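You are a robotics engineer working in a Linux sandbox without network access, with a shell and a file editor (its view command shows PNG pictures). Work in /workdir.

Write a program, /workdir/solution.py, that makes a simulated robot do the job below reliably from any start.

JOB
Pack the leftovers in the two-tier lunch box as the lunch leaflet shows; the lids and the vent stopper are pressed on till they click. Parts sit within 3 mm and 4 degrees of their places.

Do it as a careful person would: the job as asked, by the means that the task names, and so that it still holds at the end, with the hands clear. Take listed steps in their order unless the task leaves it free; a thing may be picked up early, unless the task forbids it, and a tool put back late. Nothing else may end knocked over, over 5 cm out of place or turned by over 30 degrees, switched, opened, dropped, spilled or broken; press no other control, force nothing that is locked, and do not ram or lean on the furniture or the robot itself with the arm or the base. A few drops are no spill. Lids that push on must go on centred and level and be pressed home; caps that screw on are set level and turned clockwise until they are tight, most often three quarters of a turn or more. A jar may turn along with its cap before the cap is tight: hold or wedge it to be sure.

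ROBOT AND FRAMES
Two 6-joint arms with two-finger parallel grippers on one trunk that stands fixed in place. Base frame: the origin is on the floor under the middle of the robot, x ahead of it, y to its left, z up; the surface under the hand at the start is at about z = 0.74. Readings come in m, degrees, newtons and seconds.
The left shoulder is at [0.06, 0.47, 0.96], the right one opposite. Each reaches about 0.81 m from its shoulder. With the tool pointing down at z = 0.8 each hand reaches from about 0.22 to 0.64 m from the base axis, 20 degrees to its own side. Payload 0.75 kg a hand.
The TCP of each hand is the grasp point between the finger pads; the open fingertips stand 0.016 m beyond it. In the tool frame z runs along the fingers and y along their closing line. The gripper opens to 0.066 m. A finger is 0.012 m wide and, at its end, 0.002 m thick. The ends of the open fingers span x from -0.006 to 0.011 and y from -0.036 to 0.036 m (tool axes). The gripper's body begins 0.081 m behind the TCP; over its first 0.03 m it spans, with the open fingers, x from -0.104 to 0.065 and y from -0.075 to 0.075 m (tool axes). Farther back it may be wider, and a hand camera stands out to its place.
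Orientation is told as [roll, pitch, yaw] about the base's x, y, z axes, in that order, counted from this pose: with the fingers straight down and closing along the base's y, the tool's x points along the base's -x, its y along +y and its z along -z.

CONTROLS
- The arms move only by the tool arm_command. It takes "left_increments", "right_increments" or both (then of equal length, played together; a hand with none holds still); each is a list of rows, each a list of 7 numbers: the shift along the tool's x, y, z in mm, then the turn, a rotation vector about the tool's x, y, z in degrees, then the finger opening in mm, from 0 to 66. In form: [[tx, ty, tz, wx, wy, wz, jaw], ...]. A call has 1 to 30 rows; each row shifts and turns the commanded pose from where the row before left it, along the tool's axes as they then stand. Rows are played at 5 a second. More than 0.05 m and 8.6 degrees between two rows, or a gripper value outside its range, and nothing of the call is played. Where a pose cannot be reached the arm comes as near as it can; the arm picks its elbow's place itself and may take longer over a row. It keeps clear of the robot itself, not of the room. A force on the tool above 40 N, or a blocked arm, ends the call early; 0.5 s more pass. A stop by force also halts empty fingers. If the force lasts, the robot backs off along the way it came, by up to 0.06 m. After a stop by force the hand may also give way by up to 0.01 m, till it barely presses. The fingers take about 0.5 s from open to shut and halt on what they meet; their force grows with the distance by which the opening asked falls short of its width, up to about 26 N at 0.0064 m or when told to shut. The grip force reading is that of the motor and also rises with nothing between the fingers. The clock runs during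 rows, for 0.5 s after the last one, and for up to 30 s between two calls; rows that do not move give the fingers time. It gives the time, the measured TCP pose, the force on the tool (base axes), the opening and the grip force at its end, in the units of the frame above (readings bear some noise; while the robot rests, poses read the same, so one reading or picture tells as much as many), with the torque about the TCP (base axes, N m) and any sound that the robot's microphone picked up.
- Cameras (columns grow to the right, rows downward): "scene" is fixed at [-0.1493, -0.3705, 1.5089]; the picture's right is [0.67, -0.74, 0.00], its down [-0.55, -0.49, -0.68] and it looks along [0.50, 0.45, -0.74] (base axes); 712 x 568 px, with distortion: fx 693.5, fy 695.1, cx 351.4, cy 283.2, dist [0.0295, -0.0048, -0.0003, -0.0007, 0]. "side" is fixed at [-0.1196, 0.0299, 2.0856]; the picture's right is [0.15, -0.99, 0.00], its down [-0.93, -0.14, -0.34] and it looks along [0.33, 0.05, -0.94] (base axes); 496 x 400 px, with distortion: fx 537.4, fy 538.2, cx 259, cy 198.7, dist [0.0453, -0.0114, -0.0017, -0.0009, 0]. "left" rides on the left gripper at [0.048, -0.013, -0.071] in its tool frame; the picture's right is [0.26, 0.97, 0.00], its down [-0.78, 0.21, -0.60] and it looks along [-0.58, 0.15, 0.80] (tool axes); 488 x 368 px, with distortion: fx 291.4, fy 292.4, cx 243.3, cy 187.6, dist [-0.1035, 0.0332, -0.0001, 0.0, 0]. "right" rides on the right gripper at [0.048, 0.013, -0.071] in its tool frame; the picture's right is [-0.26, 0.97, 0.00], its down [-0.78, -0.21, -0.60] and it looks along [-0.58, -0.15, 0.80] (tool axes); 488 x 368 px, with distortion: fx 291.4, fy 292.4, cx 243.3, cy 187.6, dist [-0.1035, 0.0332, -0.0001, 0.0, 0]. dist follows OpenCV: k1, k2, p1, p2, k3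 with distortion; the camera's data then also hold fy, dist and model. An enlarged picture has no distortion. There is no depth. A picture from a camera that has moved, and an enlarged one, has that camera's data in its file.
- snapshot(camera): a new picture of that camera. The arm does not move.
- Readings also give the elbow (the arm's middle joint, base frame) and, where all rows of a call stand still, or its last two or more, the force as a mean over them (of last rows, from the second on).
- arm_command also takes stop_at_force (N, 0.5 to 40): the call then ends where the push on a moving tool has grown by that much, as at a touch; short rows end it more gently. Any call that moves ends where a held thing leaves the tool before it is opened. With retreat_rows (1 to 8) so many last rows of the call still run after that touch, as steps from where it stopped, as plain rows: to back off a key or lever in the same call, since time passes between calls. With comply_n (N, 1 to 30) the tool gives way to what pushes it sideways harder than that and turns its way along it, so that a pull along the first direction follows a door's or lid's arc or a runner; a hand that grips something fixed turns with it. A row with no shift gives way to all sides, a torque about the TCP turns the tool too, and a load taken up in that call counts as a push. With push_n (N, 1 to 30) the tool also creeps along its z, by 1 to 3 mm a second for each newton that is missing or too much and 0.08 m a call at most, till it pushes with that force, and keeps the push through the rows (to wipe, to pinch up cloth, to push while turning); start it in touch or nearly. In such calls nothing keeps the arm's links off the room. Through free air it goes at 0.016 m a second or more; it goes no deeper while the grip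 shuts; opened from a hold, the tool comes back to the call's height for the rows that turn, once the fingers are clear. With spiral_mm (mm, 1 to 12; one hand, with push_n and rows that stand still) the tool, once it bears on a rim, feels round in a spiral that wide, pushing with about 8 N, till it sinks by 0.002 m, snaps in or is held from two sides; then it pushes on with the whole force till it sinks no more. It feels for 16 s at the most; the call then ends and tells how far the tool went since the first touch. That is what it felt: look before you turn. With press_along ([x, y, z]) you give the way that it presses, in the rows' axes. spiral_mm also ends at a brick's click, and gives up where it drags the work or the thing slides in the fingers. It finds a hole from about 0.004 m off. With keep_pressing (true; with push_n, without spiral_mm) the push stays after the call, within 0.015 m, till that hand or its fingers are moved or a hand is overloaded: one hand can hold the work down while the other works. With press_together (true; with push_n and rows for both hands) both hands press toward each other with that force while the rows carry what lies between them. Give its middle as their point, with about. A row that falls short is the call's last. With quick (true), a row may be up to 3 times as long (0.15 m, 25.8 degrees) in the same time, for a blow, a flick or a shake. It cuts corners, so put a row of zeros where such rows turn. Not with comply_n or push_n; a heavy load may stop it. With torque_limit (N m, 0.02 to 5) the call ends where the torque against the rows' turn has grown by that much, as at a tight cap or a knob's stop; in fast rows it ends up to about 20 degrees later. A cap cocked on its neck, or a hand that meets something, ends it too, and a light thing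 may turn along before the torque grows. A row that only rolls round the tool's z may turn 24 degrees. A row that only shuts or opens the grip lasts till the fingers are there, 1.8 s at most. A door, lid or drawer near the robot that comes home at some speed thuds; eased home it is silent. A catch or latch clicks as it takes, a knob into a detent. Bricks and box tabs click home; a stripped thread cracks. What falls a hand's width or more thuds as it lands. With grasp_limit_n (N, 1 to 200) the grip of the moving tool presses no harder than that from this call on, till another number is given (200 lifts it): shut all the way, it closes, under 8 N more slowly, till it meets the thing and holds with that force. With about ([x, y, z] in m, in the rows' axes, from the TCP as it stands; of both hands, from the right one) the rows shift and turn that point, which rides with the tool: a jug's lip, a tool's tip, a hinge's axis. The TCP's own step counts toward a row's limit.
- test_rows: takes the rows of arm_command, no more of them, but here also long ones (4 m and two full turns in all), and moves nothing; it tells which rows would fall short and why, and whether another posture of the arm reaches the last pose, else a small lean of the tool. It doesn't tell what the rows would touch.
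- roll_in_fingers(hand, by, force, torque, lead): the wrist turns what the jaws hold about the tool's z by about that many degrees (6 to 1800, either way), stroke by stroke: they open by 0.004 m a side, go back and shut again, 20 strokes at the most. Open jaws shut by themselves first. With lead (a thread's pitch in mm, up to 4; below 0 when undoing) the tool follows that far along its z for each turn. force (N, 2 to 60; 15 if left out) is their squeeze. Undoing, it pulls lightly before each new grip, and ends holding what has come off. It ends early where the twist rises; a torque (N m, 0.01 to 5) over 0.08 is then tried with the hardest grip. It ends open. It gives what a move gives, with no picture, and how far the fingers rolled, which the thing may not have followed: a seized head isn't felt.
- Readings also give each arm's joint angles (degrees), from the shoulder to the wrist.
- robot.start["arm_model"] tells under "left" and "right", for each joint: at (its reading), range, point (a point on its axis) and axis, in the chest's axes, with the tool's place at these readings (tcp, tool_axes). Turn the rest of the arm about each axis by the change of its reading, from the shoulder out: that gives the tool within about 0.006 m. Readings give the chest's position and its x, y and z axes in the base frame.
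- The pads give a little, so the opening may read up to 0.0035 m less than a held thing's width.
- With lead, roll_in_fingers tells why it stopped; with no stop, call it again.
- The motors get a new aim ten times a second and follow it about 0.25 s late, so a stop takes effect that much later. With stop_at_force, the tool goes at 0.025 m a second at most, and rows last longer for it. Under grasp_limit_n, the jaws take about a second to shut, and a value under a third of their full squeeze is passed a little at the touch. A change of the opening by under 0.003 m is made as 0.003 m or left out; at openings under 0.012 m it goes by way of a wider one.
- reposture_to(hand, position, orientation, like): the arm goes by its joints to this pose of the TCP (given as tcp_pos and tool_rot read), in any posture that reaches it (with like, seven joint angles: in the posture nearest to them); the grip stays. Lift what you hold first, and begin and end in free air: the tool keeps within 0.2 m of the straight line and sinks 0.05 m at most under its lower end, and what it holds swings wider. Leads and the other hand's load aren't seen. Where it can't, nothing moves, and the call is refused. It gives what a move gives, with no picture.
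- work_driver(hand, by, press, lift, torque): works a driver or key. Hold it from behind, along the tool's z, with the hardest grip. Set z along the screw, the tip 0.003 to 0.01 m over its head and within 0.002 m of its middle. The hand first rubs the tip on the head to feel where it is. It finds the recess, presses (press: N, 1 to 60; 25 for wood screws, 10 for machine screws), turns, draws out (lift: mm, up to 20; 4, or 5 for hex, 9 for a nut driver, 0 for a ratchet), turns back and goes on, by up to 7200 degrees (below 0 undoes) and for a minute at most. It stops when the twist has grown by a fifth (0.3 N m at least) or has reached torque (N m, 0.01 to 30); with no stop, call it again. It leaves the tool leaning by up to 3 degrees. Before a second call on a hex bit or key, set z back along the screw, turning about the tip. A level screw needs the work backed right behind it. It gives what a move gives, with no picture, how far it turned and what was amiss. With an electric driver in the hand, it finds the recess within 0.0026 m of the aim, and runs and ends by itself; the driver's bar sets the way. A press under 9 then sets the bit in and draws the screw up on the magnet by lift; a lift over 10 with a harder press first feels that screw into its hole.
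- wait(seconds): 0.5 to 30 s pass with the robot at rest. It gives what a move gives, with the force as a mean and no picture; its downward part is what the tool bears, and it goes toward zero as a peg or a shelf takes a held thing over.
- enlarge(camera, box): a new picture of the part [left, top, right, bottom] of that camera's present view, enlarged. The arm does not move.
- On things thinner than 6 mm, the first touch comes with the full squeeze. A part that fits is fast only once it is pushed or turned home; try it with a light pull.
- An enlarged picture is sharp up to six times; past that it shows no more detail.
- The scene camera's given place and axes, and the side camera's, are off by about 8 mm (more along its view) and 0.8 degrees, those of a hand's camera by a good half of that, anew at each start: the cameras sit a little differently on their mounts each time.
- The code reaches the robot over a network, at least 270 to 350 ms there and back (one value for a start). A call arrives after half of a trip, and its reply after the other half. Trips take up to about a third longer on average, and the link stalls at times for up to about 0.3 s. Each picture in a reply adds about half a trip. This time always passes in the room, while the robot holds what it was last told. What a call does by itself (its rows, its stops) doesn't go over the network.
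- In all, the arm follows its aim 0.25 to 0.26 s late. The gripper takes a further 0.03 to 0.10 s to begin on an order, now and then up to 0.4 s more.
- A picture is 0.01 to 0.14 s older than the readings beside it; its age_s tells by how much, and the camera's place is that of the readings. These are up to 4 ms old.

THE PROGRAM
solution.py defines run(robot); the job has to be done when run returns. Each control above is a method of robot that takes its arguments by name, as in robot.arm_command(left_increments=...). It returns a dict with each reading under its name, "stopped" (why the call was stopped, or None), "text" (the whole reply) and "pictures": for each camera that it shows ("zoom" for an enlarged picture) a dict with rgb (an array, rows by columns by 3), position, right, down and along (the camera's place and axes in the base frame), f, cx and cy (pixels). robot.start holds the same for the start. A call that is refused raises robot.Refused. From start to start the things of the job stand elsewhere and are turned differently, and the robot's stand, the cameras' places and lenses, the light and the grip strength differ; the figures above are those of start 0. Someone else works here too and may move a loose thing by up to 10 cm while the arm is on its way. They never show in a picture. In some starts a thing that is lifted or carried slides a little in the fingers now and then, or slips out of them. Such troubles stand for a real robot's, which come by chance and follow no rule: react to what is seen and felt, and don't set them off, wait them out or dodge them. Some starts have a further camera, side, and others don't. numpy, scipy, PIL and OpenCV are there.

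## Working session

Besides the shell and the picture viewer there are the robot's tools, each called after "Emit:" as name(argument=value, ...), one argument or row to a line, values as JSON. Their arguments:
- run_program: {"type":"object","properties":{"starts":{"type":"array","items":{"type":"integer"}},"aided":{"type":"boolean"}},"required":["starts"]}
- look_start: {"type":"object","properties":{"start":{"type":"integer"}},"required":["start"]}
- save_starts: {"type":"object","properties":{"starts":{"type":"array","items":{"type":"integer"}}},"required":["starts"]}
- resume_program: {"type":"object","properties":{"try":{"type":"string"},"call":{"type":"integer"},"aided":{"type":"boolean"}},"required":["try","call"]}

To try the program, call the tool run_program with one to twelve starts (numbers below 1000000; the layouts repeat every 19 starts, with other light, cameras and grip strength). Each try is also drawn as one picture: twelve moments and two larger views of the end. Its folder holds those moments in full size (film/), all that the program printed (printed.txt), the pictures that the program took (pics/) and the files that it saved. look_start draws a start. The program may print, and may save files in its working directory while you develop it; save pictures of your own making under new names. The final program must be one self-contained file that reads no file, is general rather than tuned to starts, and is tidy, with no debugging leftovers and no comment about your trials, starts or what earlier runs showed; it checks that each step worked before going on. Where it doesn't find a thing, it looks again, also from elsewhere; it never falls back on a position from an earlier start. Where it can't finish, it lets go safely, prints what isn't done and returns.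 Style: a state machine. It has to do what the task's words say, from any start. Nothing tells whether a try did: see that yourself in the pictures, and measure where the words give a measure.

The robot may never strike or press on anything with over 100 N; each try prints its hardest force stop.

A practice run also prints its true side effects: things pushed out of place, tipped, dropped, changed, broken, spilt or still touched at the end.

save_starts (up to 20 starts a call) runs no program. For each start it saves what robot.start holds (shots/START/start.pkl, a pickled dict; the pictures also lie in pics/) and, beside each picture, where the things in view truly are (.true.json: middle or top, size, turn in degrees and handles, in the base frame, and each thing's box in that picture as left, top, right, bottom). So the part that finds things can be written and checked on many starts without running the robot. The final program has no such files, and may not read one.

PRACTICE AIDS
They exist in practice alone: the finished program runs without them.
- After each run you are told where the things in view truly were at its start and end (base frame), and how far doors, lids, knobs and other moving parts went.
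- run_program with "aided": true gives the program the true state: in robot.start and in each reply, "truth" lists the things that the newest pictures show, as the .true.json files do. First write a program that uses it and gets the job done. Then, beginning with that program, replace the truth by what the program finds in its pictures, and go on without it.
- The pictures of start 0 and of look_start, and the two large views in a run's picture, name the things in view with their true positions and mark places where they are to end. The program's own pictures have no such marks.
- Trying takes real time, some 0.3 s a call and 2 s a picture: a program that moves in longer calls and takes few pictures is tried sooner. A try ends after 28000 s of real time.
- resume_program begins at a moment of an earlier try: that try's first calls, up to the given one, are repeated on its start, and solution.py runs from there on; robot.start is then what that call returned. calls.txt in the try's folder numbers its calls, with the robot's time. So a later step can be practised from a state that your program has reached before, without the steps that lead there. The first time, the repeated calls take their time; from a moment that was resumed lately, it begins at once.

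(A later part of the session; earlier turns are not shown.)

```bash
cd /workdir && wc -l src/* && cat src/20_arm.py && cat src/30_shapes.py
```

```text
   97 src/10_geometry.py
  283 src/20_arm.py
  190 src/30_shapes.py
  391 src/40_vision.py
   65 src/50_survey.py
  135 src/55_scene.py
  243 src/60_planning.py
   76 src/70_eyes.py
  526 src/80_job.py
 2006 total


# ---------------------------------------------------------------- arms

WIDE_OPEN = 66 * MM


class Interrupted(Exception):
    """A move of an arm ended before its last row."""

    def __init__(self, arm, reason):
        super().__init__(reason)
        self.arm = arm


class OutOfReach(Exception):
    """The arm cannot follow a line."""


class Arm:
    """One arm: its kinematics, the errors of its readings and the play of its joints.

    Poses are true poses in the base frame, that is, corrected by the calibration.
    """

    JOINTS = [0, 1, 3, 4, 5, 6]
    LINK_MASSES = (0.8, 0.3, 0.4, 0.15, 0.6)
    LEVERS = np.array([0.5, 0.5, 0.35, 0.2, 0.2, 0.06])
    # A joint rests at its command less the sag, give or take the play. Both grow with its load (per N m).
    SAG = np.radians([[0.0, -1.39, -0.34, 0.0, 0.0, 0.0], [0.0, -0.175, -0.11, -0.5, -0.5, 0.0]])
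    PLAY = np.radians([[0.12, 1.12, 0.46, 0.16, 0.27, 0.16], [0.0, 0.095, 0.06, 0.0, 0.0, 0.0]])
    STIFFNESS = np.array([3.0, 3.1, 6.5, 1.2, 1.5, 1.0]) / DEG  # N m per radian by which a joint is led
    WRIST, SPAN = 0.2, 0.597  # from the wrist to the TCP, and from the shoulder to the wrist at most
    # Spread of the calibration: joint zeros, sag per N m, camera shift, camera turn.
    ERROR_SPREAD = np.r_[[2.5 * DEG] * 6, 0.15 * DEG, 0.2 * DEG, 1.0 * DEG, 1.0 * DEG,
                         3 * MM, 3 * MM, 8 * MM, [0.5 * DEG] * 3]
    LOCAL_SPREAD = np.r_[0.2, 0.2, 0.25, 0.35, 0.35, 0.35, np.zeros(10)] * DEG

    def __init__(self, robot, side):
        self.robot, self.side = robot, side
        start = robot.start
        model = start["arm_model"][side]
        chest = np.array(start["chest position"])
        self.zero = np.radians(model["at"])[self.JOINTS]
        self.limits = np.radians(model["range"])[self.JOINTS]
        self.limits[4, 0] = 5 * DEG  # the wrist is not to flip
        self.points = np.array(model["point"])[self.JOINTS] + chest
        axes = np.array(model["axis"])[self.JOINTS]
        self.axes = axes / np.linalg.norm(axes, axis=1)[:, None]
        self.home = pose(np.array(model["tcp"]) + chest, nearest_rotation(np.array(model["tool_axes"]).T))
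        self.shoulder = self.points[1]
        self.error, self.expected, self.spread = np.zeros(16), np.zeros(16), self.ERROR_SPREAD.copy()
        # What each joint has lately needed beyond its usual lead, moving down (row 0) and up (row 1).
        self.trim = np.zeros((2, 6))
        self.jaw, self.clicked = WIDE_OPEN, False
        self.balance = np.ones(3, np.float32)
        self.take(start)
        self.mount = inverse(self.read) @ camera_pose(start["pictures"][side])
        self.command = self.read
        self.outward = np.sign(self.shoulder[1])
        self.surveyed = self.error
        self.load, self.held = None, None  # the thing in the fingers, and its pose in the tool frame

    # -- kinematics

    def chain(self, q):
        """Tool pose, and a point and the direction of each joint's axis."""
        frame = np.eye(4)
        points, axes = np.empty((6, 3)), np.empty((6, 3))
        for i in range(6):
            points[i] = apply(frame, self.points[i])
            axes[i] = frame[:3, :3] @ self.axes[i]
            spin = turn(self.axes[i] * (q[i] - self.zero[i]))
            frame = frame @ pose(self.points[i] - spin @ self.points[i], spin)
        return frame @ self.home, points, axes

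    def jacobian(self, q):
        tool, points, axes = self.chain(q)
        return tool, np.vstack([np.cross(axes, tool[:3, 3] - points).T, axes.T])

    def solve(self, target, seed):
        """Joint angles near seed for a tool pose, or None where there are none."""
        q = np.array(seed, float)
        for _ in range(40):
            tool, jacobian = self.jacobian(q)
            miss = difference(tool, target)
            if np.abs(miss).max() < 1e-6:
                return q
            step = np.linalg.solve(jacobian.T @ jacobian + 1e-7 * np.eye(6), jacobian.T @ miss)
            q += step * min(1.0, 0.4 / np.abs(step).max())
        return None

    def gravity(self, q):
        """Torque of the arm's weight on the shoulder, elbow, forearm and wrist."""
        tool, points, axes = self.chain(q)
        centres = np.vstack([(points[1:5] + points[2:6]) / 2, apply(tool, (-0.01, 0, -0.11))])
        weights = -9.81 * np.outer(self.LINK_MASSES, UP)
        torque = [np.cross(centres[j - 1:] - points[j], weights[j - 1:]).sum(0) @ axes[j] for j in range(1, 5)]
        return np.array(torque) - (7.0, 3.3, 0.0, 0.0)

    @staticmethod
    def joint_error(error, gravity):
        return error[:6] + np.r_[0.0, error[6:10] * gravity, 0.0]

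    def true_tool(self, q):
        return self.chain(q + self.joint_error(self.error, self.gravity(q)))[0]

    def true_camera(self, q, gravity, error):
        return self.chain(q + self.joint_error(error, gravity))[0] @ self.mount @ small_pose(error[10:])

    def camera_levers(self, q, gravity):
        """How the camera shifts and turns with each part of the calibration."""
        camera, points, axes = self.chain(q + self.joint_error(self.error, gravity))
        camera = camera @ self.mount @ small_pose(self.error[10:])
        joints = np.vstack([np.cross(axes, camera[:3, 3] - points).T, axes.T])
        return np.hstack([joints, joints[:, 1:5] * gravity, np.kron(np.eye(2), camera[:3, :3])])

    def joints_for(self, target, seed):
        """Readings at which the tool truly has the pose target, or None."""
        q = self.solve(target, seed)
        return None if q is None else q - self.joint_error(self.error, self.gravity(q))

    def take(self, reply):
        side = self.side
        self.read = pose(reply[side + "_tcp_pos"], tool_rotation(*np.radians(reply[side + "_tool_rot"])[::-1]))
        angles = np.radians(reply[side + "_joint angles"])[self.JOINTS]
        solved = self.solve(self.read, angles)
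        self.q = solved if solved is not None and np.abs(solved - angles).max() < 2 * DEG else angles
        self.gap = reply[side + "_finger_gap"]
        self.force = np.array(reply[side + "_ft_force"])
        self.clicked |= any(sound in str(reply.get("heard")) for sound in ("snap", "click"))

    @property
    def tool(self):
        return self.true_tool(self.q)

    @property
    def holding(self):
        width = self.load.kind.hold.width
        return max(0.3 * width, width - 8 * MM) < self.gap < width + 6 * MM

    @property
    def load_points(self):
        return apply(self.held, self.load.kind.bulk) if self.load else None

    # -- moving

    def rows_to(self, commands, jaw):
        """Rows that lead through commanded poses, and the pose in which they end."""
        rows, last = [], self.command
        for command in commands:
            step = inverse(last) @ command
            shift, spin = np.round(step[:3, 3] / MM, 1), np.round(rotvec_of(step[:3, :3]) / DEG, 2)
            rows.append([*shift.tolist(), *spin.tolist(), round(float(np.clip(jaw / MM, 0, 66)), 1)])
            last = last @ pose(shift * MM, turn(spin * DEG))
        return {self.side + "_increments": rows}, last

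    def play(self, commands, **options):
        """Plays a list of commanded poses, one row each."""
        for first in range(0, len(commands), 30):
            rows, self.command = self.rows_to(commands[first:first + 30], self.jaw)
            reply = self.robot.arm_command(**rows, **options)
            self.take(reply)
            if reply["stopped"]:
                raise Interrupted(self, reply["stopped"])

    def aim_for(self, q, sense=np.zeros(6)):
        """Commanded joints that take the arm to q, each joint coming up (1), down (-1) or resting (0)."""
        load = np.r_[0.0, self.gravity(q), 0.0]
        sag, play = self.SAG[0] + self.SAG[1] * load, self.PLAY[0] + self.PLAY[1] * load
        return q + sag + sense * play + np.select([sense < 0, sense > 0], self.trim, self.trim.mean(0))

    def follow(self, path, still=0.15 * MM, **options):
        """Moves through joint readings, leading each joint across its play, and slackens at the end."""
        before, aims = self.q, []
        sense = np.zeros(6)
        for q in path:
            moving = np.abs(q - before) * self.LEVERS > still
            sense = np.where(moving, np.sign(q - before), sense)
            before = np.where(moving, q, before)
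            aims.append(self.aim_for(q, sense))
        aims += [aims[-1], aims[-1], self.aim_for(path[-1])]
        commands, last = [], self.command
        for aim in aims:
            command = self.chain(aim)[0]
            gap = difference(last, command)
            parts = int(max(norm(gap[:3]) / 0.048, norm(gap[3:]) / (8.3 * DEG))) + 1
            commands += [blend(last, command, (i + 1) / parts) for i in range(parts)]
            last = command
        self.play(commands, **options)
        led = np.array([sense < 0, sense > 0])
        self.trim = np.clip(self.trim + 0.4 * led * (path[-1] - self.q), -0.35 * DEG, 0.35 * DEG)

    def within_limits(self, q):
        """Whether joint readings keep off the ends of their ranges, or come no nearer to them than they are now."""
        low, high = (self.limits + np.multiply((3, -3), DEG)).T
        return bool(np.all((q > np.minimum(low, self.q - DEG)) & (q < np.maximum(high, self.q + DEG))))

    def within_reach(self, target):
        """A pose, drawn in toward the shoulder if it lies too far out."""
        wrist = apply(target, -self.WRIST * UP) - self.shoulder
        share = np.sqrt(max(self.SPAN ** 2 - wrist[2] ** 2, 0.01)) / norm(wrist[:2])
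        return shifted(target, min(0.0, share - 1) * wrist * (1, 1, 0))

    def stretch(self, start, target, q, step):
        """Joint readings along a straight line, or None where the arm cannot follow it."""
        gap = difference(start, target)
        count = int(max(norm(gap[:3]) / step, norm(gap[3:]) / (7.5 * DEG))) + 1
        path = []
        for share in np.arange(1, count + 1) / count:
            q = self.joints_for(self.within_reach(blend(start, target, share)), q)
            if q is None or not self.within_limits(q):
                return None
            path.append(q)
        return path

    def line(self, targets, step):
        """Joint readings through targets; turns the long way round where the wrist needs it."""
        path, here = [self.q], self.tool
        for target in targets:
            part = self.stretch(here, target, path[-1], step)
            if part is None:
                middle = blend(here, target, 0.5)
                middle[:3, :3] = turn(UP * np.pi) @ middle[:3, :3]
                first = self.stretch(here, middle, path[-1], step)
                second = first and self.stretch(middle, target, first[-1], step)
                if not second:
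                    raise OutOfReach()
                part = first + second
            path += part
            here = target
        if norm((path[-1] - path[-2]) * self.LEVERS) > 8 * MM:
            path.insert(-1, 0.25 * path[-2] + 0.75 * path[-1])
        return path[1:]

    def allows(self, path, opening):
        """Whether the robot says that the arm gets to the end of a path."""
        path = path[::-(len(path) // 8 + 1)][::-1]
        rows, _ = self.rows_to([self.chain(self.aim_for(q))[0] for q in path], opening)
        return f"{len(path)} (row" not in self.robot.test_rows(**rows)["text"]

    def move(self, *targets, step=30 * MM, **options):
        self.trim *= 0.6
        self.follow(self.line(targets, step), **options)

    def settle(self, target, tolerance=0.6 * MM, tries=5):
        """Corrects what friction has left of the error; returns the rest of it."""
        goal = self.joints_for(target, self.q)
        for attempt in range(tries + 1):
            miss = difference(self.tool, target)
            size = max(norm(miss[:2]), 0.7 * abs(miss[2]), 0.06 * norm(miss[3:]))
            if size < tolerance * (1 + 0.15 * attempt) or attempt == tries:
                return size
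            self.follow([goal], still=0.6 * tolerance)

    def push(self, q, forces):
        """Presses straight down from the posture q with one force after the other, by leading each joint."""
        lead = -self.jacobian(q)[1][2] / self.STIFFNESS
        self.play([self.chain(self.aim_for(q) + lead * force)[0] for force in forces])

    def reposture(self, target):
        """Moves by the joints; this also makes the commanded pose known again."""
        q = self.joints_for(target, self.q)
        command = self.chain(self.aim_for(q))[0]
        position, angles = np.round(command[:3, 3], 4), np.round(angles_of(command[:3, :3]), 1)
        self.take(self.robot.reposture_to(hand=self.side, position=position.tolist(), orientation=angles.tolist(),
                                          like=np.insert(q / DEG, 2, 0.0).tolist()))
        self.command = pose(position, tool_rotation(*np.radians(angles)[::-1]))

    def regain(self, rise):
        """Goes straight up after a move that was cut short, and takes up the commanded pose again."""
        self.command = self.read
        self.play([raised(self.read, rise * share) for share in np.arange(1, 7) / 6])
        self.reposture(self.tool)

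    def fingers(self, opening, rows=2, **options):
        self.jaw = opening
        self.play([self.command] * rows, **options)


def camera_pose(picture):
    axes = np.column_stack([picture["right"], picture["down"], picture["along"]])
    return pose(picture["position"], nearest_rotation(axes))


# ---------------------------------------------------------------- shapes (sizes are given in mm)

def rings(*profile, count=32):
    """Points of a round body from (radius, height) pairs."""
    angles = np.arange(count) * 2 * np.pi / count
    return MM * np.vstack([np.c_[r * np.cos(angles), r * np.sin(angles), np.full(count, z)] for r, z in profile])


def block(length, width, bottom, top, corner=0.1):
    """Points of an upright block with rounded corners."""
    arcs = rings((1000, 0), (1000, 0), count=16) @ turn(UP * np.pi / 16).T
    points = arcs * corner + np.sign(arcs) * (length / 2 - corner, width / 2 - corner, 0)
    points[:, 2] = np.repeat((bottom, top), 16)
    return points * MM


def ball(radius, height):
    angles = np.linspace(-80, 80, 13) * DEG
    return rings(*zip(radius * np.cos(angles), height / 2 * (1 + np.sin(angles))))


def lump(contour, *profile):
    """Points of a body from its contour and (scale, height) pairs."""
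    return MM * np.vstack([np.c_[np.multiply(contour, scale), np.full(len(contour), z)] for scale, z in profile])


def basin(length, width, floor, top, wall):
    """Walls and bottom of an open box. The bottom is set low, since fingers may come near it."""
    return [block(length, width, floor - 6, floor - FLOOR_SLACK / MM),
            *(block(wall, width, 0, top) + (side * (length - wall) / 2 * MM, 0, 0) for side in (1, -1)),
            *(block(length, wall, 0, top) + (0, side * (width - wall) / 2 * MM, 0) for side in (1, -1))]


def finger(gap, side, lengths=(0, 38), play=0.0):
    """Corners of a finger in the tool frame, at some lengths behind its tip."""
    return MM * np.array([(x, side * (gap / 2 / MM + y), 16 - h) for h in lengths
                          for x in (-1.0 - 0.325 * h, np.interp(h, (0, 54, 64), (9.3, 20.4, 30)))
                          for y in (0.083 * h - 0.15, min(0.1 + 0.424 * h, 29) + play)])


def hand_points(gap):
    """Points on the hand in the tool frame, and the room that each of them needs."""
    fingers = np.vstack([finger(gap, side, range(0, 82, 2), 1.2) for side in (1, -1)])
    body = [(x, y, -81) for x in np.linspace(-104, 65, 7) for y in np.linspace(-75, 75, 7)]
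    body += [(x, y, -125) for x in (-104, -20, 65) for y in (-75, 0, 75)] + [(55, 20, -66), (55, -20, -66)]
    rest = np.vstack([np.multiply(body, MM), rings((60, -200), count=8)])
    return np.vstack([fingers, rest]), np.r_[np.zeros(len(fingers)), np.full(len(rest), 4 * MM)]


FLOOR_SLACK = 4 * MM
TIP = np.array([4.0, 0.0, 16.0]) * MM  # midway between the ends of the fingers, in the tool frame
DIRECTIONS = np.vstack([UP, -UP, rings(*((1000 * np.cos(a), 1000 * np.sin(a)) for a in np.arange(-2, 3) * 30 * DEG),
                                       count=16)])
SLIGHT, MODERATE, STEEP = (0, 10, 20), (0, 10, 20, 28), (0, 10, 20, 28, 36, 44)


class Hold:
    """How a kind of thing is gripped: its width, the squeeze in N, and tool poses in the thing's frame."""

    def __init__(self, width, squeeze, centre, depth, pitches, rolls=(0,), yaws=(0,), lowest=2.0, sway=0.0):
        self.width, self.squeeze, self.grips = width * MM, squeeze, []
        self.sway = sway * DEG  # how far it may tilt in the fingers, where that can be seen
        pitches, rolls = (sorted({a * sign for a in angles for sign in (1, -1)}) for angles in (pitches, rolls))
        for angles in product(yaws, pitches, rolls):
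            self.add(centre, depth, tool_rotation(*np.radians(angles)), lowest)

    def add(self, centre, depth, rotation, lowest=2.0):
        """The fingers end depth beyond the centre, but stay lowest above the underside."""
        tips = np.vstack([finger(self.width + 6 * MM, side, (0,)) for side in (1, -1)]) - TIP
        spare = centre[2] - lowest + (tips @ rotation[2]).min() / MM
        reach = UP * min(depth, spare / -rotation[2, 2]) * MM
        self.grips.append(pose(np.multiply(centre, MM) + rotation @ (reach - TIP), rotation))


class Press:
    """How a part is pressed home: the fingertips, gap apart, bear on its top. It stands proud till it clicks."""

    def __init__(self, top, gap, proud):
        self.gap, self.proud, self.grips = gap * MM, proud * MM, []
        for pitch in (4, -4, 12, -12, 20, -20):
            rotation = tool_rotation(0.0, pitch * DEG)
            corner = TIP - (5 * MM * np.sign(rotation[2, 0]), 0, 0)
            self.grips.append(pose(top * MM * UP - rotation @ corner, rotation))


class Kind:
    """Look and size of one kind of thing. Its frame stands on the middle of its underside."""

    def __init__(self, name, colour, parts, period=None, roughness=0.1, solids=None, floor=None, hold=None,
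                 press=None, lying=False, crest=-1, glossy=False):
        self.name, self.colour, self.hold, self.press = name, colour, hold, press
        self.parts = parts if isinstance(parts, list) else [parts]  # convex bodies that show in its colour
        self.points = np.vstack(self.parts)
        self.period = period  # turn after which it looks the same; None if it is round
        self.roughness = roughness * MM  # how far its outline strays from the model
        self.crest = crest * MM  # height from which on its outline stands out from its shadow
        self.glossy = glossy  # its sides lose their colour when they are seen at a slant
        self.floor = floor and floor * MM  # height at which things stand in it
        self.bodies = solids or self.parts  # convex bodies that make it up
        self.solids = [(points.min(0), points.max(0), (points @ DIRECTIONS.T).max(0)) for points in self.bodies]
        self.bulk = np.vstack(self.bodies)
        self.size = np.r_[2 * np.abs(self.bulk[:, :2]).max(0), self.bulk[:, 2].max()]
        self.middle = UP * self.size[2] / 2
        self.rests = [np.eye(4)]
        if lying:
            self.rests.append(pose((0, self.size[2] / 2, self.size[1] / 2), turn((np.pi / 2, 0, 0))))
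        # Moves that leave it looking the same.
        self.twins = [flat_pose(0, 0, 0, yaw) for yaw in np.arange(0, 2 * np.pi - DEG, period or 15 * DEG)]
        if lying and period:
            self.twins += [twin @ pose(2 * self.middle, turn((np.pi, 0, 0))) for twin in self.twins]

    @cached_property
    def footprint(self):
        """Points on and within its outline as seen from above."""
        hull = cv2.convexHull(self.bulk[:, :2].astype(np.float32))
        grid = product(*(np.linspace(-0.499, 0.499, int(size / (18 * MM)) + 2) * size for size in self.size[:2]))
        points = np.array([*hull[:, 0], *(point for point in grid if cv2.pointPolygonTest(hull, point, False) > 0)])
        return np.c_[points, np.zeros(len(points))]


class Thing:
    def __init__(self, kind, where):
        self.kind, self.pose = kind, where
        self.packed = self.inspected = False

    @property
    def colour(self):
        return IN_THE_BOX.get(self.kind.colour, self.kind.colour) if self.packed else self.kind.colour

    @property
    def middle(self):
        return apply(self.pose, self.kind.middle)

    @property
    def points(self):
        return apply(self.pose, self.kind.bulk)


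# ---------------------------------------------------------------- the things of the job

FIRM, GENTLE = 200, 4
FLANGE = MM * np.array([(x, side * (10 - bevel), z) for bevel, z in ((2, 0), (0, 4.5), (0, 31.5), (2, 36))
                        for x in (57.5, 61.5 - bevel) for side in (1, -1)])
CHICKEN_CONTOUR = [(35.6, 0), (34.2, 7), (27.3, 12.9), (19, 18.3), (6.3, 19.3), (-5.7, 19.4), (-18.3, 18.3),
                   (-27.9, 13.5), (-32.2, 6.7), (-34.2, 0), (-34.2, -7.2), (-30, -14.5), (-19.5, -19.5),
                   (-6.1, -20.8), (6.3, -19.2), (17.4, -16.8), (26.9, -12.8), (34, -7)]
SHEET = MM * np.array([(x, y, z) for x, z in ((0, 4), (148, 261)) for y in (-210, 210)])
SHEET_FOOT = block(195, 420, 0, 3) + (97.5 * MM, 0, 0)

WALL = 2.5
RIM = block(196 - WALL, 130 - WALL, 54, 54, 7 - WALL / 2)  # the middle line of a tier's rim
LOWER_TIER = Kind("lower tier", "teal", block(196, 130, 0, 54, 7), np.pi, 0.3, basin(196, 130, 4, 54, WALL), 4,
                  crest=53)
UPPER_TIER = Kind("upper tier", "cream", block(196, 130, 6, 54, 7), np.pi, 0.3, basin(196, 130, 10, 54, WALL), 10,
                  Hold(WALL, FIRM, (0, 63.75, 36), 3, SLIGHT, yaws=(0, 180), sway=3), crest=53)
BOX_LID = Kind("lid", "teal", block(196, 130, 9, 12, 2), np.pi, 0.2,
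               [block(196, 130, 0, 12), block(70, 22, 12, 30), rings((8.5, 30), (8.5, 36.5))],
               hold=Hold(22, FIRM, (0, 0, 20), 5, SLIGHT, lowest=14.5, sway=2), press=Press(12, 27, 3.5), crest=11)
DIVIDER = Kind("divider", "orange", [block(117, 3, 0.2, 35.8), FLANGE, FLANGE * (-1, 1, 1)], np.pi, 0.3,
               hold=Hold(3, FIRM, (-28, 0, 22), 3, SLIGHT, sway=1), lying=True, glossy=True)
CHICKEN = Kind("chicken piece", "roast", lump(CHICKEN_CONTOUR, (0.75, 0), (1, 7), (1, 14), (0.8, 19), (0.5, 22)),
               2 * np.pi, 0.45, hold=Hold(40, GENTLE, (-2, -0.6, 10.5), 6, SLIGHT, (0, 7, 14, 17, 24), (0, 180)))
SPINACH = Kind("spinach clump", "green", rings((11, 0), (15.3, 4), (17, 9.5), (14.5, 14), (8, 16)), roughness=0.8,
               hold=Hold(33, GENTLE, (0, 0, 8), 5, STEEP, (0, 7), lowest=3))
RICE = Kind("rice ball", "rice", rings((15, 0), (19.8, 6), (20.7, 14), (19.8, 22), (16, 30), (8, 32)), roughness=0.7,
            hold=Hold(42, GENTLE, (0, 0, 17), 4, STEEP, (0, 7)))
POT = Kind("sauce pot", "sauce", rings((17.8, 25.9), (17.8, 26)), solids=[rings((19, 0), (19, 26))],
           hold=Hold(38, 7, (0, 0, 18), 2, STEEP))
POT_LID = Kind("pot lid", "pink", rings((22.5, 0), (22.5, 11)), hold=Hold(45, 7, (0, 0, 6), 3, MODERATE),
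               press=Press(11, 0, 1.2))
SEALED_POT = Kind("closed pot", "pink", rings((22.5, 19), (22.5, 30)), hold=Hold(45, 7, (0, 0, 24.5), 3, STEEP),
                  solids=[*POT.bodies, rings((22.5, 19), (22.5, 30))])
CUP = Kind("fluted cup", "yellow", rings((24.5, 22.9), (24.5, 23)), roughness=0.3, solids=[rings((17.5, 0), (24.5, 23))],
           hold=Hold(49, GENTLE, (0, 0, 21), 6, STEEP))
PLUM = Kind("plum", "purple", ball(15.3, 30), hold=Hold(31, GENTLE, (0, 0, 15), 3, STEEP))
STOPPER = Kind("vent stopper", "orange", [rings((10.5, 7.5), (10.5, 18), (9.5, 19)), rings((3.6, 0), (5, 2), (5, 8))],
               hold=Hold(21, 7, (0, 0, 13), 3, STEEP, lowest=8.5), press=Press(19, 0, 1.3), lying=True)
TRAY = Kind("tray", "plain", block(319, 289, 6, 10, 17), np.pi, 1.0, basin(319, 289, 4, 10, 9), 4)
MAT = Kind("mat", "plain", block(322, 300, 6, 10, 17), np.pi, 1.0, basin(322, 300, 4, 10, 9), 4)
LEAFLET = Kind("leaflet", "plain", [SHEET, SHEET_FOOT], 2 * np.pi, 1.0, [np.vstack([SHEET, SHEET_FOOT])])
DECK = Kind("deck", "black", block(344, 1200, 0, 833))
COVERS, FIXTURES = (UPPER_TIER, BOX_LID), (TRAY, MAT, LEAFLET, DECK)

# What lies on its side is stood up with the tool leaning one way before and the other way after.
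for lean in (38 * DEG, 52 * DEG):
    for side in (1, -1):
        STOPPER.hold.add((0, 0, 13), 3, tool_rotation(0.0, side * lean), 8.5)
        DIVIDER.hold.add((59.4, side * (2.9 + 5.2 * np.cos(lean)), 22), 0, tool_rotation(np.pi / 2, side * lean))
```

```bash
cd /workdir && cat src/60_planning.py
```

```text
# ---------------------------------------------------------------- planning

RELEASE = 3.5 * MM  # the fingers let go with this much play
HOVER_ROOM = 14 * MM
NEAR_BODY = 0.31
RELAY_COST, BARE_TABLE_COST = 3.0, 3.0
SIGHT = np.array([0.0, -0.27, 1.0])  # a line of sight, in the camera's axes, that passes well clear of the fingers


def backed(tool, distance):
    """A tool pose, drawn back along the fingers."""
    return tool @ pose(-distance * UP)


def tool_pose(x, y, z, yaw, pitch):
    return pose((x, y, z), tool_rotation(yaw * DEG, pitch * DEG))


def parking(arm):
    return tool_pose(0.30, 0.42 * arm.outward, 1.0, -35 * arm.outward, 5)


def release_opening(hold):
    return max(hold.width + RELEASE, 13 * MM)


class Leg:
    """One carry by one arm: the thing, taken as its twin, is set down at place.

    The last leg ends at the thing's goal. A short one only shifts it there from close by.
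    """

    def __init__(self, arm, twin, grip, opening, place, cost):
        self.arm, self.twin, self.grip, self.opening, self.place, self.cost = arm, twin, grip, opening, place, cost
        self.last, self.short = True, False


class Planner:
    """Chooses arms, grips and ways."""

    def __init__(self, scene, arms):
        self.scene, self.arms = scene, arms
        # After a setback the costs are shaken by whim, so that another grip or view gets its turn.
        self.whim, self.dice = 0.0, np.random.default_rng(0)

    def room(self, tools, gap, ignore=(), load=None):
        """Least distance from the hand, and the points of its load, to the things, for each tool pose."""
        points, radii = hand_points(gap)
        if load is not None:
            points, radii = np.vstack([points, load]), np.r_[radii, np.zeros(len(load))]
        world = points @ np.swapaxes(tools[..., :3, :3], -1, -2) + tools[..., None, :3, 3]
        return (self.scene.clearance(world, ignore, 19 * MM) - radii).min(-1)

    def make_way(self, arm):
        """Parks the other arm."""
        for other in self.arms:
            if other is not arm and norm((other.tool - parking(other))[:3, 3]) > 60 * MM:
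                other.follow(self.way(other, parking(other)))

    def reaches(self, arm, target, opening):
        """Whether an arm can come down to a pose, also by the robot's own word where its body is near."""
        try:
            path = arm.line([raised(target, 80 * MM), target], 60 * MM)
        except OutOfReach:
            return False
        if target[0, 3] > NEAR_BODY:
            return True
        self.make_way(arm)
        return arm.allows(path, opening)

    def awkwardness(self, arm, tools, gap, ignore):
        """A cost for each tool pose, which is infinite where the arm cannot work from it."""
        lean = np.arccos(np.clip(-tools[..., 2, 2], -1, 1))
        wrist = tools[..., :3, 3] - arm.WRIST * tools[..., :3, 2] - arm.shoulder
        reach = np.maximum(np.linalg.norm(wrist, axis=-1), np.linalg.norm(wrist + 60 * MM * UP, axis=-1))
        roll = wrap(np.arctan2(-tools[..., 0, 1], tools[..., 1, 1]) - np.arctan2(wrist[..., 1], wrist[..., 0]))
        cost = (lean / (20 * DEG)) ** 2 + (np.maximum(reach - 0.555, 0) / 0.025) ** 2 + (roll / (170 * DEG)) ** 4
        cost += self.whim * self.dice.random(cost.shape)
        cost[(lean > 55 * DEG) | (reach > arm.SPAN - 4 * MM) | (np.abs(roll) > 160 * DEG)] = np.inf
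        possible = np.isfinite(cost)
        if possible.any():
            lifted = tools[possible] + (pose(25 * MM * UP) - np.eye(4))
            room = np.min([self.room(at, gap, ignore) for at in (tools[possible], backed(tools[possible], 50 * MM), lifted)], 0)
            cost[possible] += np.where(room > 0.3 * MM, (np.maximum(5 * MM - room, 0) / (2.5 * MM)) ** 2, np.inf)
        return cost

    def options(self, arm, kind, where, gap, ignore):
        """Tool poses and their costs for a thing at a pose, by grip and twin."""
        tools = where @ np.array(kind.twins)[None] @ np.array(kind.hold.grips)[:, None]
        return tools, self.awkwardness(arm, tools, gap, ignore)

    def picks(self, arm, kind, where, ignore):
        """Like options, with a wide or else a narrow opening, which is returned too."""
        wide, narrow = min(WIDE_OPEN, kind.hold.width + 14 * MM), release_opening(kind.hold) + 2 * MM
        tools, costs = self.options(arm, kind, where, wide, ignore)
        tight = self.options(arm, kind, where, narrow, ignore)[1] + 1.5
        costs[np.isinf(tight)] = np.inf  # the fingers would close on something else
        return tools, np.minimum(costs, tight), np.where(costs <= tight, wide, narrow)

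    def places(self, arm, kind, where, ignore):
        opening = release_opening(kind.hold)
        tools, costs = self.options(arm, kind, where, opening, ignore)
        return tools, costs, np.full(costs.shape, opening)

    def best_leg(self, arm, kind, picks, places, bound=np.inf):
        """The cheapest pair of a pick and a place with the same grip, or None if none costs less than bound."""
        while True:
            totals = picks[1].min(1) + places[1].min(1)
            grip = totals.argmin()
            if totals[grip] >= bound:
                return None
            pick, place = (grip, picks[1][grip].argmin()), (grip, places[1][grip].argmin())
            if not self.reaches(arm, picks[0][pick], picks[2][pick]):
                picks[1][pick] = np.inf
            elif not self.reaches(arm, places[0][place], places[2][place]):
                places[1][place] = np.inf
            else:
                return Leg(arm, kind.twins[pick[1]], kind.hold.grips[grip], picks[2][pick],
                           places[0][place] @ inverse(kind.hold.grips[grip]), totals[grip])

    def spots(self, thing, arms, goal, count=2):
        """Free places, well apart, where a thing can be left for some arms; best on the tray or the mat."""
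        scene, kind = self.scene, thing.kind
        known = np.vstack([other.points[:, :2] for other in scene.things if other.kind not in (DECK, LEAFLET)])
        border = cv2.convexHull(known.astype(np.float32))
        grid = product(*(np.arange(low, high, 15 * MM) for low, high in zip(known.min(0), known.max(0))))
        ranked = []
        for x, y in grid:
            reach = max(norm(arm.shoulder[:2] - (x, y)) for arm in arms)
            if reach < 0.68 and cv2.pointPolygonTest(border, (x, y), True) > kind.size[0] / 2:
                basin = scene.under((x, y, 1.0), thing)
                if basin is None or basin.kind in FIXTURES:
                    cost = max(reach, 0.52) + 0.05 * norm(thing.middle[:2] - (x, y))
                    ranked.append((cost, x, y, scene.ground((x, y, 1.0), thing)))
        ranked.sort()
        outline = kind.footprint + 5 * MM * UP
        found = []
        for yaw in yaw_of(goal) + np.arange(0, kind.period or 0.1, np.pi / 4):
            wheres = np.array([flat_pose(x, y, z, yaw) for _, x, y, z in ranked]).reshape(-1, 4, 4)
            points = outline @ wheres[:, :3, :3].transpose(0, 2, 1) + wheres[:, None, :3, 3]
            wheres = wheres[scene.free(points, thing)]
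            bare = wheres[:, 2, 3] < TABLE_Z + MM
            for group in (wheres[~bare], wheres[bare]):
                for _ in range(count):
                    found += list(group[:1])
                    group = group[np.linalg.norm((group - group[:1])[:, :2, 3], axis=1) > 40 * MM]
        return found

    def plan(self, thing, goal):
        """The next leg that takes a thing toward its goal, or None."""
        kind, ignore = thing.kind, [thing]
        picks = {arm: self.picks(arm, kind, thing.pose, ignore) for arm in self.arms}
        places = {arm: self.places(arm, kind, goal, ignore) for arm in self.arms}
        upright = tilt_of(thing.pose) < 30 * DEG
        legs = [self.best_leg(arm, kind, picks[arm], places[arm]) for arm in self.arms if upright]
        best = min(filter(None, legs), key=lambda leg: leg.cost, default=None)
        for first, second in product(self.arms, repeat=2):
            least = picks[first][1].min() + places[second][1].min() + RELAY_COST
            for spot in self.spots(thing, (first, second), goal) if least < (best.cost if best else np.inf) else ():
                toll = RELAY_COST + BARE_TABLE_COST * (spot[2, 3] < TABLE_Z + MM)
                bound = (best.cost if best else np.inf) - toll
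                if least - RELAY_COST >= bound:
                    continue
                onward = self.best_leg(second, kind, self.picks(second, kind, spot, ignore), places[second],
                                       bound - picks[first][1].min())
                leg = onward and self.best_leg(first, kind, picks[first], self.places(first, kind, spot, ignore),
                                               bound - onward.cost)
                if leg:
                    best, leg.last = leg, False
                    leg.cost += onward.cost + toll
        return best

    def touch(self, thing):
        """The best arm to press a thing home, and the tool's pose in the thing's frame."""
        kind, choices = thing.kind, []
        grips = (np.array(kind.twins)[None] @ np.array(kind.press.grips)[:, None]).reshape(-1, 4, 4)
        for arm in self.arms:
            costs = self.awkwardness(arm, thing.pose @ grips, kind.press.gap, self.scene.all_of(kind))
            choices += [(cost, arm, grip) for cost, grip in zip(costs, grips) if cost < np.inf]
        for _, arm, grip in sorted(choices, key=lambda choice: choice[0]):
            if self.reaches(arm, thing.pose @ grip, kind.press.gap):
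                return arm, grip
        raise OutOfReach()

    def vantages(self, point, distance):
        """Up to three arms and tool poses for looking down on a point: from above first, then from other sides."""
        arm = min(self.arms, key=lambda arm: norm(arm.shoulder - point))
        tools = np.array([pose(rotation=tool_rotation(yaw * DEG, pitch * DEG))
                          for yaw in range(-180, 180, 15) for pitch in range(-30, 25, 6)])
        cameras = tools @ arm.mount
        sights = cameras[:, :3, :3] @ SIGHT / norm(SIGHT)
        tools[:, :3, 3] = point - distance * sights - cameras[:, :3, 3]
        costs, slants = self.awkwardness(arm, tools, WIDE_OPEN, ()), np.arccos(-sights[:, 2])
        yaws = np.array([yaw_of(tool) for tool in tools])
        for usual_slant in (15 * DEG, 45 * DEG, 45 * DEG):
            ranked = np.argsort(costs + (slants / usual_slant) ** 2)[:np.isfinite(costs).sum()]
            best = next((index for index in ranked if self.reaches(arm, tools[index], WIDE_OPEN)), None)
            if best is None:
                return
            yield arm, tools[best]
            costs[(np.abs(wrap(yaws - yaws[best])) < 70 * DEG) | (sights @ sights[best] > np.cos(15 * DEG))] = np.inf

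    def hover(self, tool, gap, load):
        """The lowest pose straight above a tool pose from which on the hand and its load stay well clear."""
        return self.first_clear([raised(tool, height) for height in np.arange(0, 160, 2) * MM], gap, load)

    def stand_off(self, tool):
        """Likewise along the fingers, for the empty hand at any opening."""
        return self.first_clear([backed(tool, back) for back in np.arange(24, 160, 4) * MM], WIDE_OPEN, TIP[None])

    def afar(self, tool, load):
        """A pose well back from a tool pose, for a first view of the place."""
        tools = np.array([backed(tool, 110 * MM), backed(tool, 70 * MM), raised(tool, 60 * MM)])
        return tools[np.minimum(self.room(tools, WIDE_OPEN, load=load), 9 * MM).argmax()]

    def first_clear(self, tools, gap, load):
        near = self.room(np.array(tools), gap, self.scene.all_of(DECK, LEAFLET), load) < HOVER_ROOM
        return tools[min(len(tools) - 1, np.flatnonzero(near).max(initial=-1) + 1)]

    def way(self, arm, target):
        """Joint readings that take the hand and its load over all things to a pose."""
        load = arm.load_points
        points = np.vstack([hand_points(WIDE_OPEN)[0], *([load] if arm.load else [])])
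        skyline = max(thing.points[:, 2].max() for thing in self.scene.things if thing.kind not in FIXTURES)
        ways = []
        for inward, lift in product((0.0, 0.1, -0.08), (22 * MM, 60 * MM)):
            ends = [raised(end, max(0.0, skyline + lift - apply(end, points)[:, 2].min())) for end in (arm.tool, target)]
            corners = [ends[0], *(shifted(end, (-inward, 0, 0)) for end in ends if inward), ends[1]]
            try:
                rise, whole = len(arm.line(corners[:1], 35 * MM)), arm.line([*corners, target], 35 * MM)
                across = whole[max(0, rise - 2):len(arm.line(corners, 35 * MM))]
            except OutOfReach:
                continue
            room = self.room(np.array([arm.true_tool(q) for q in across]), WIDE_OPEN, load=load).min()
            if room > 8 * MM:
                return whole
            ways.append((room, whole))
        room, whole = max(ways, key=lambda way: way[0], default=(-1.0, None))
        if room < 0:
            raise OutOfReach()
        return whole
```

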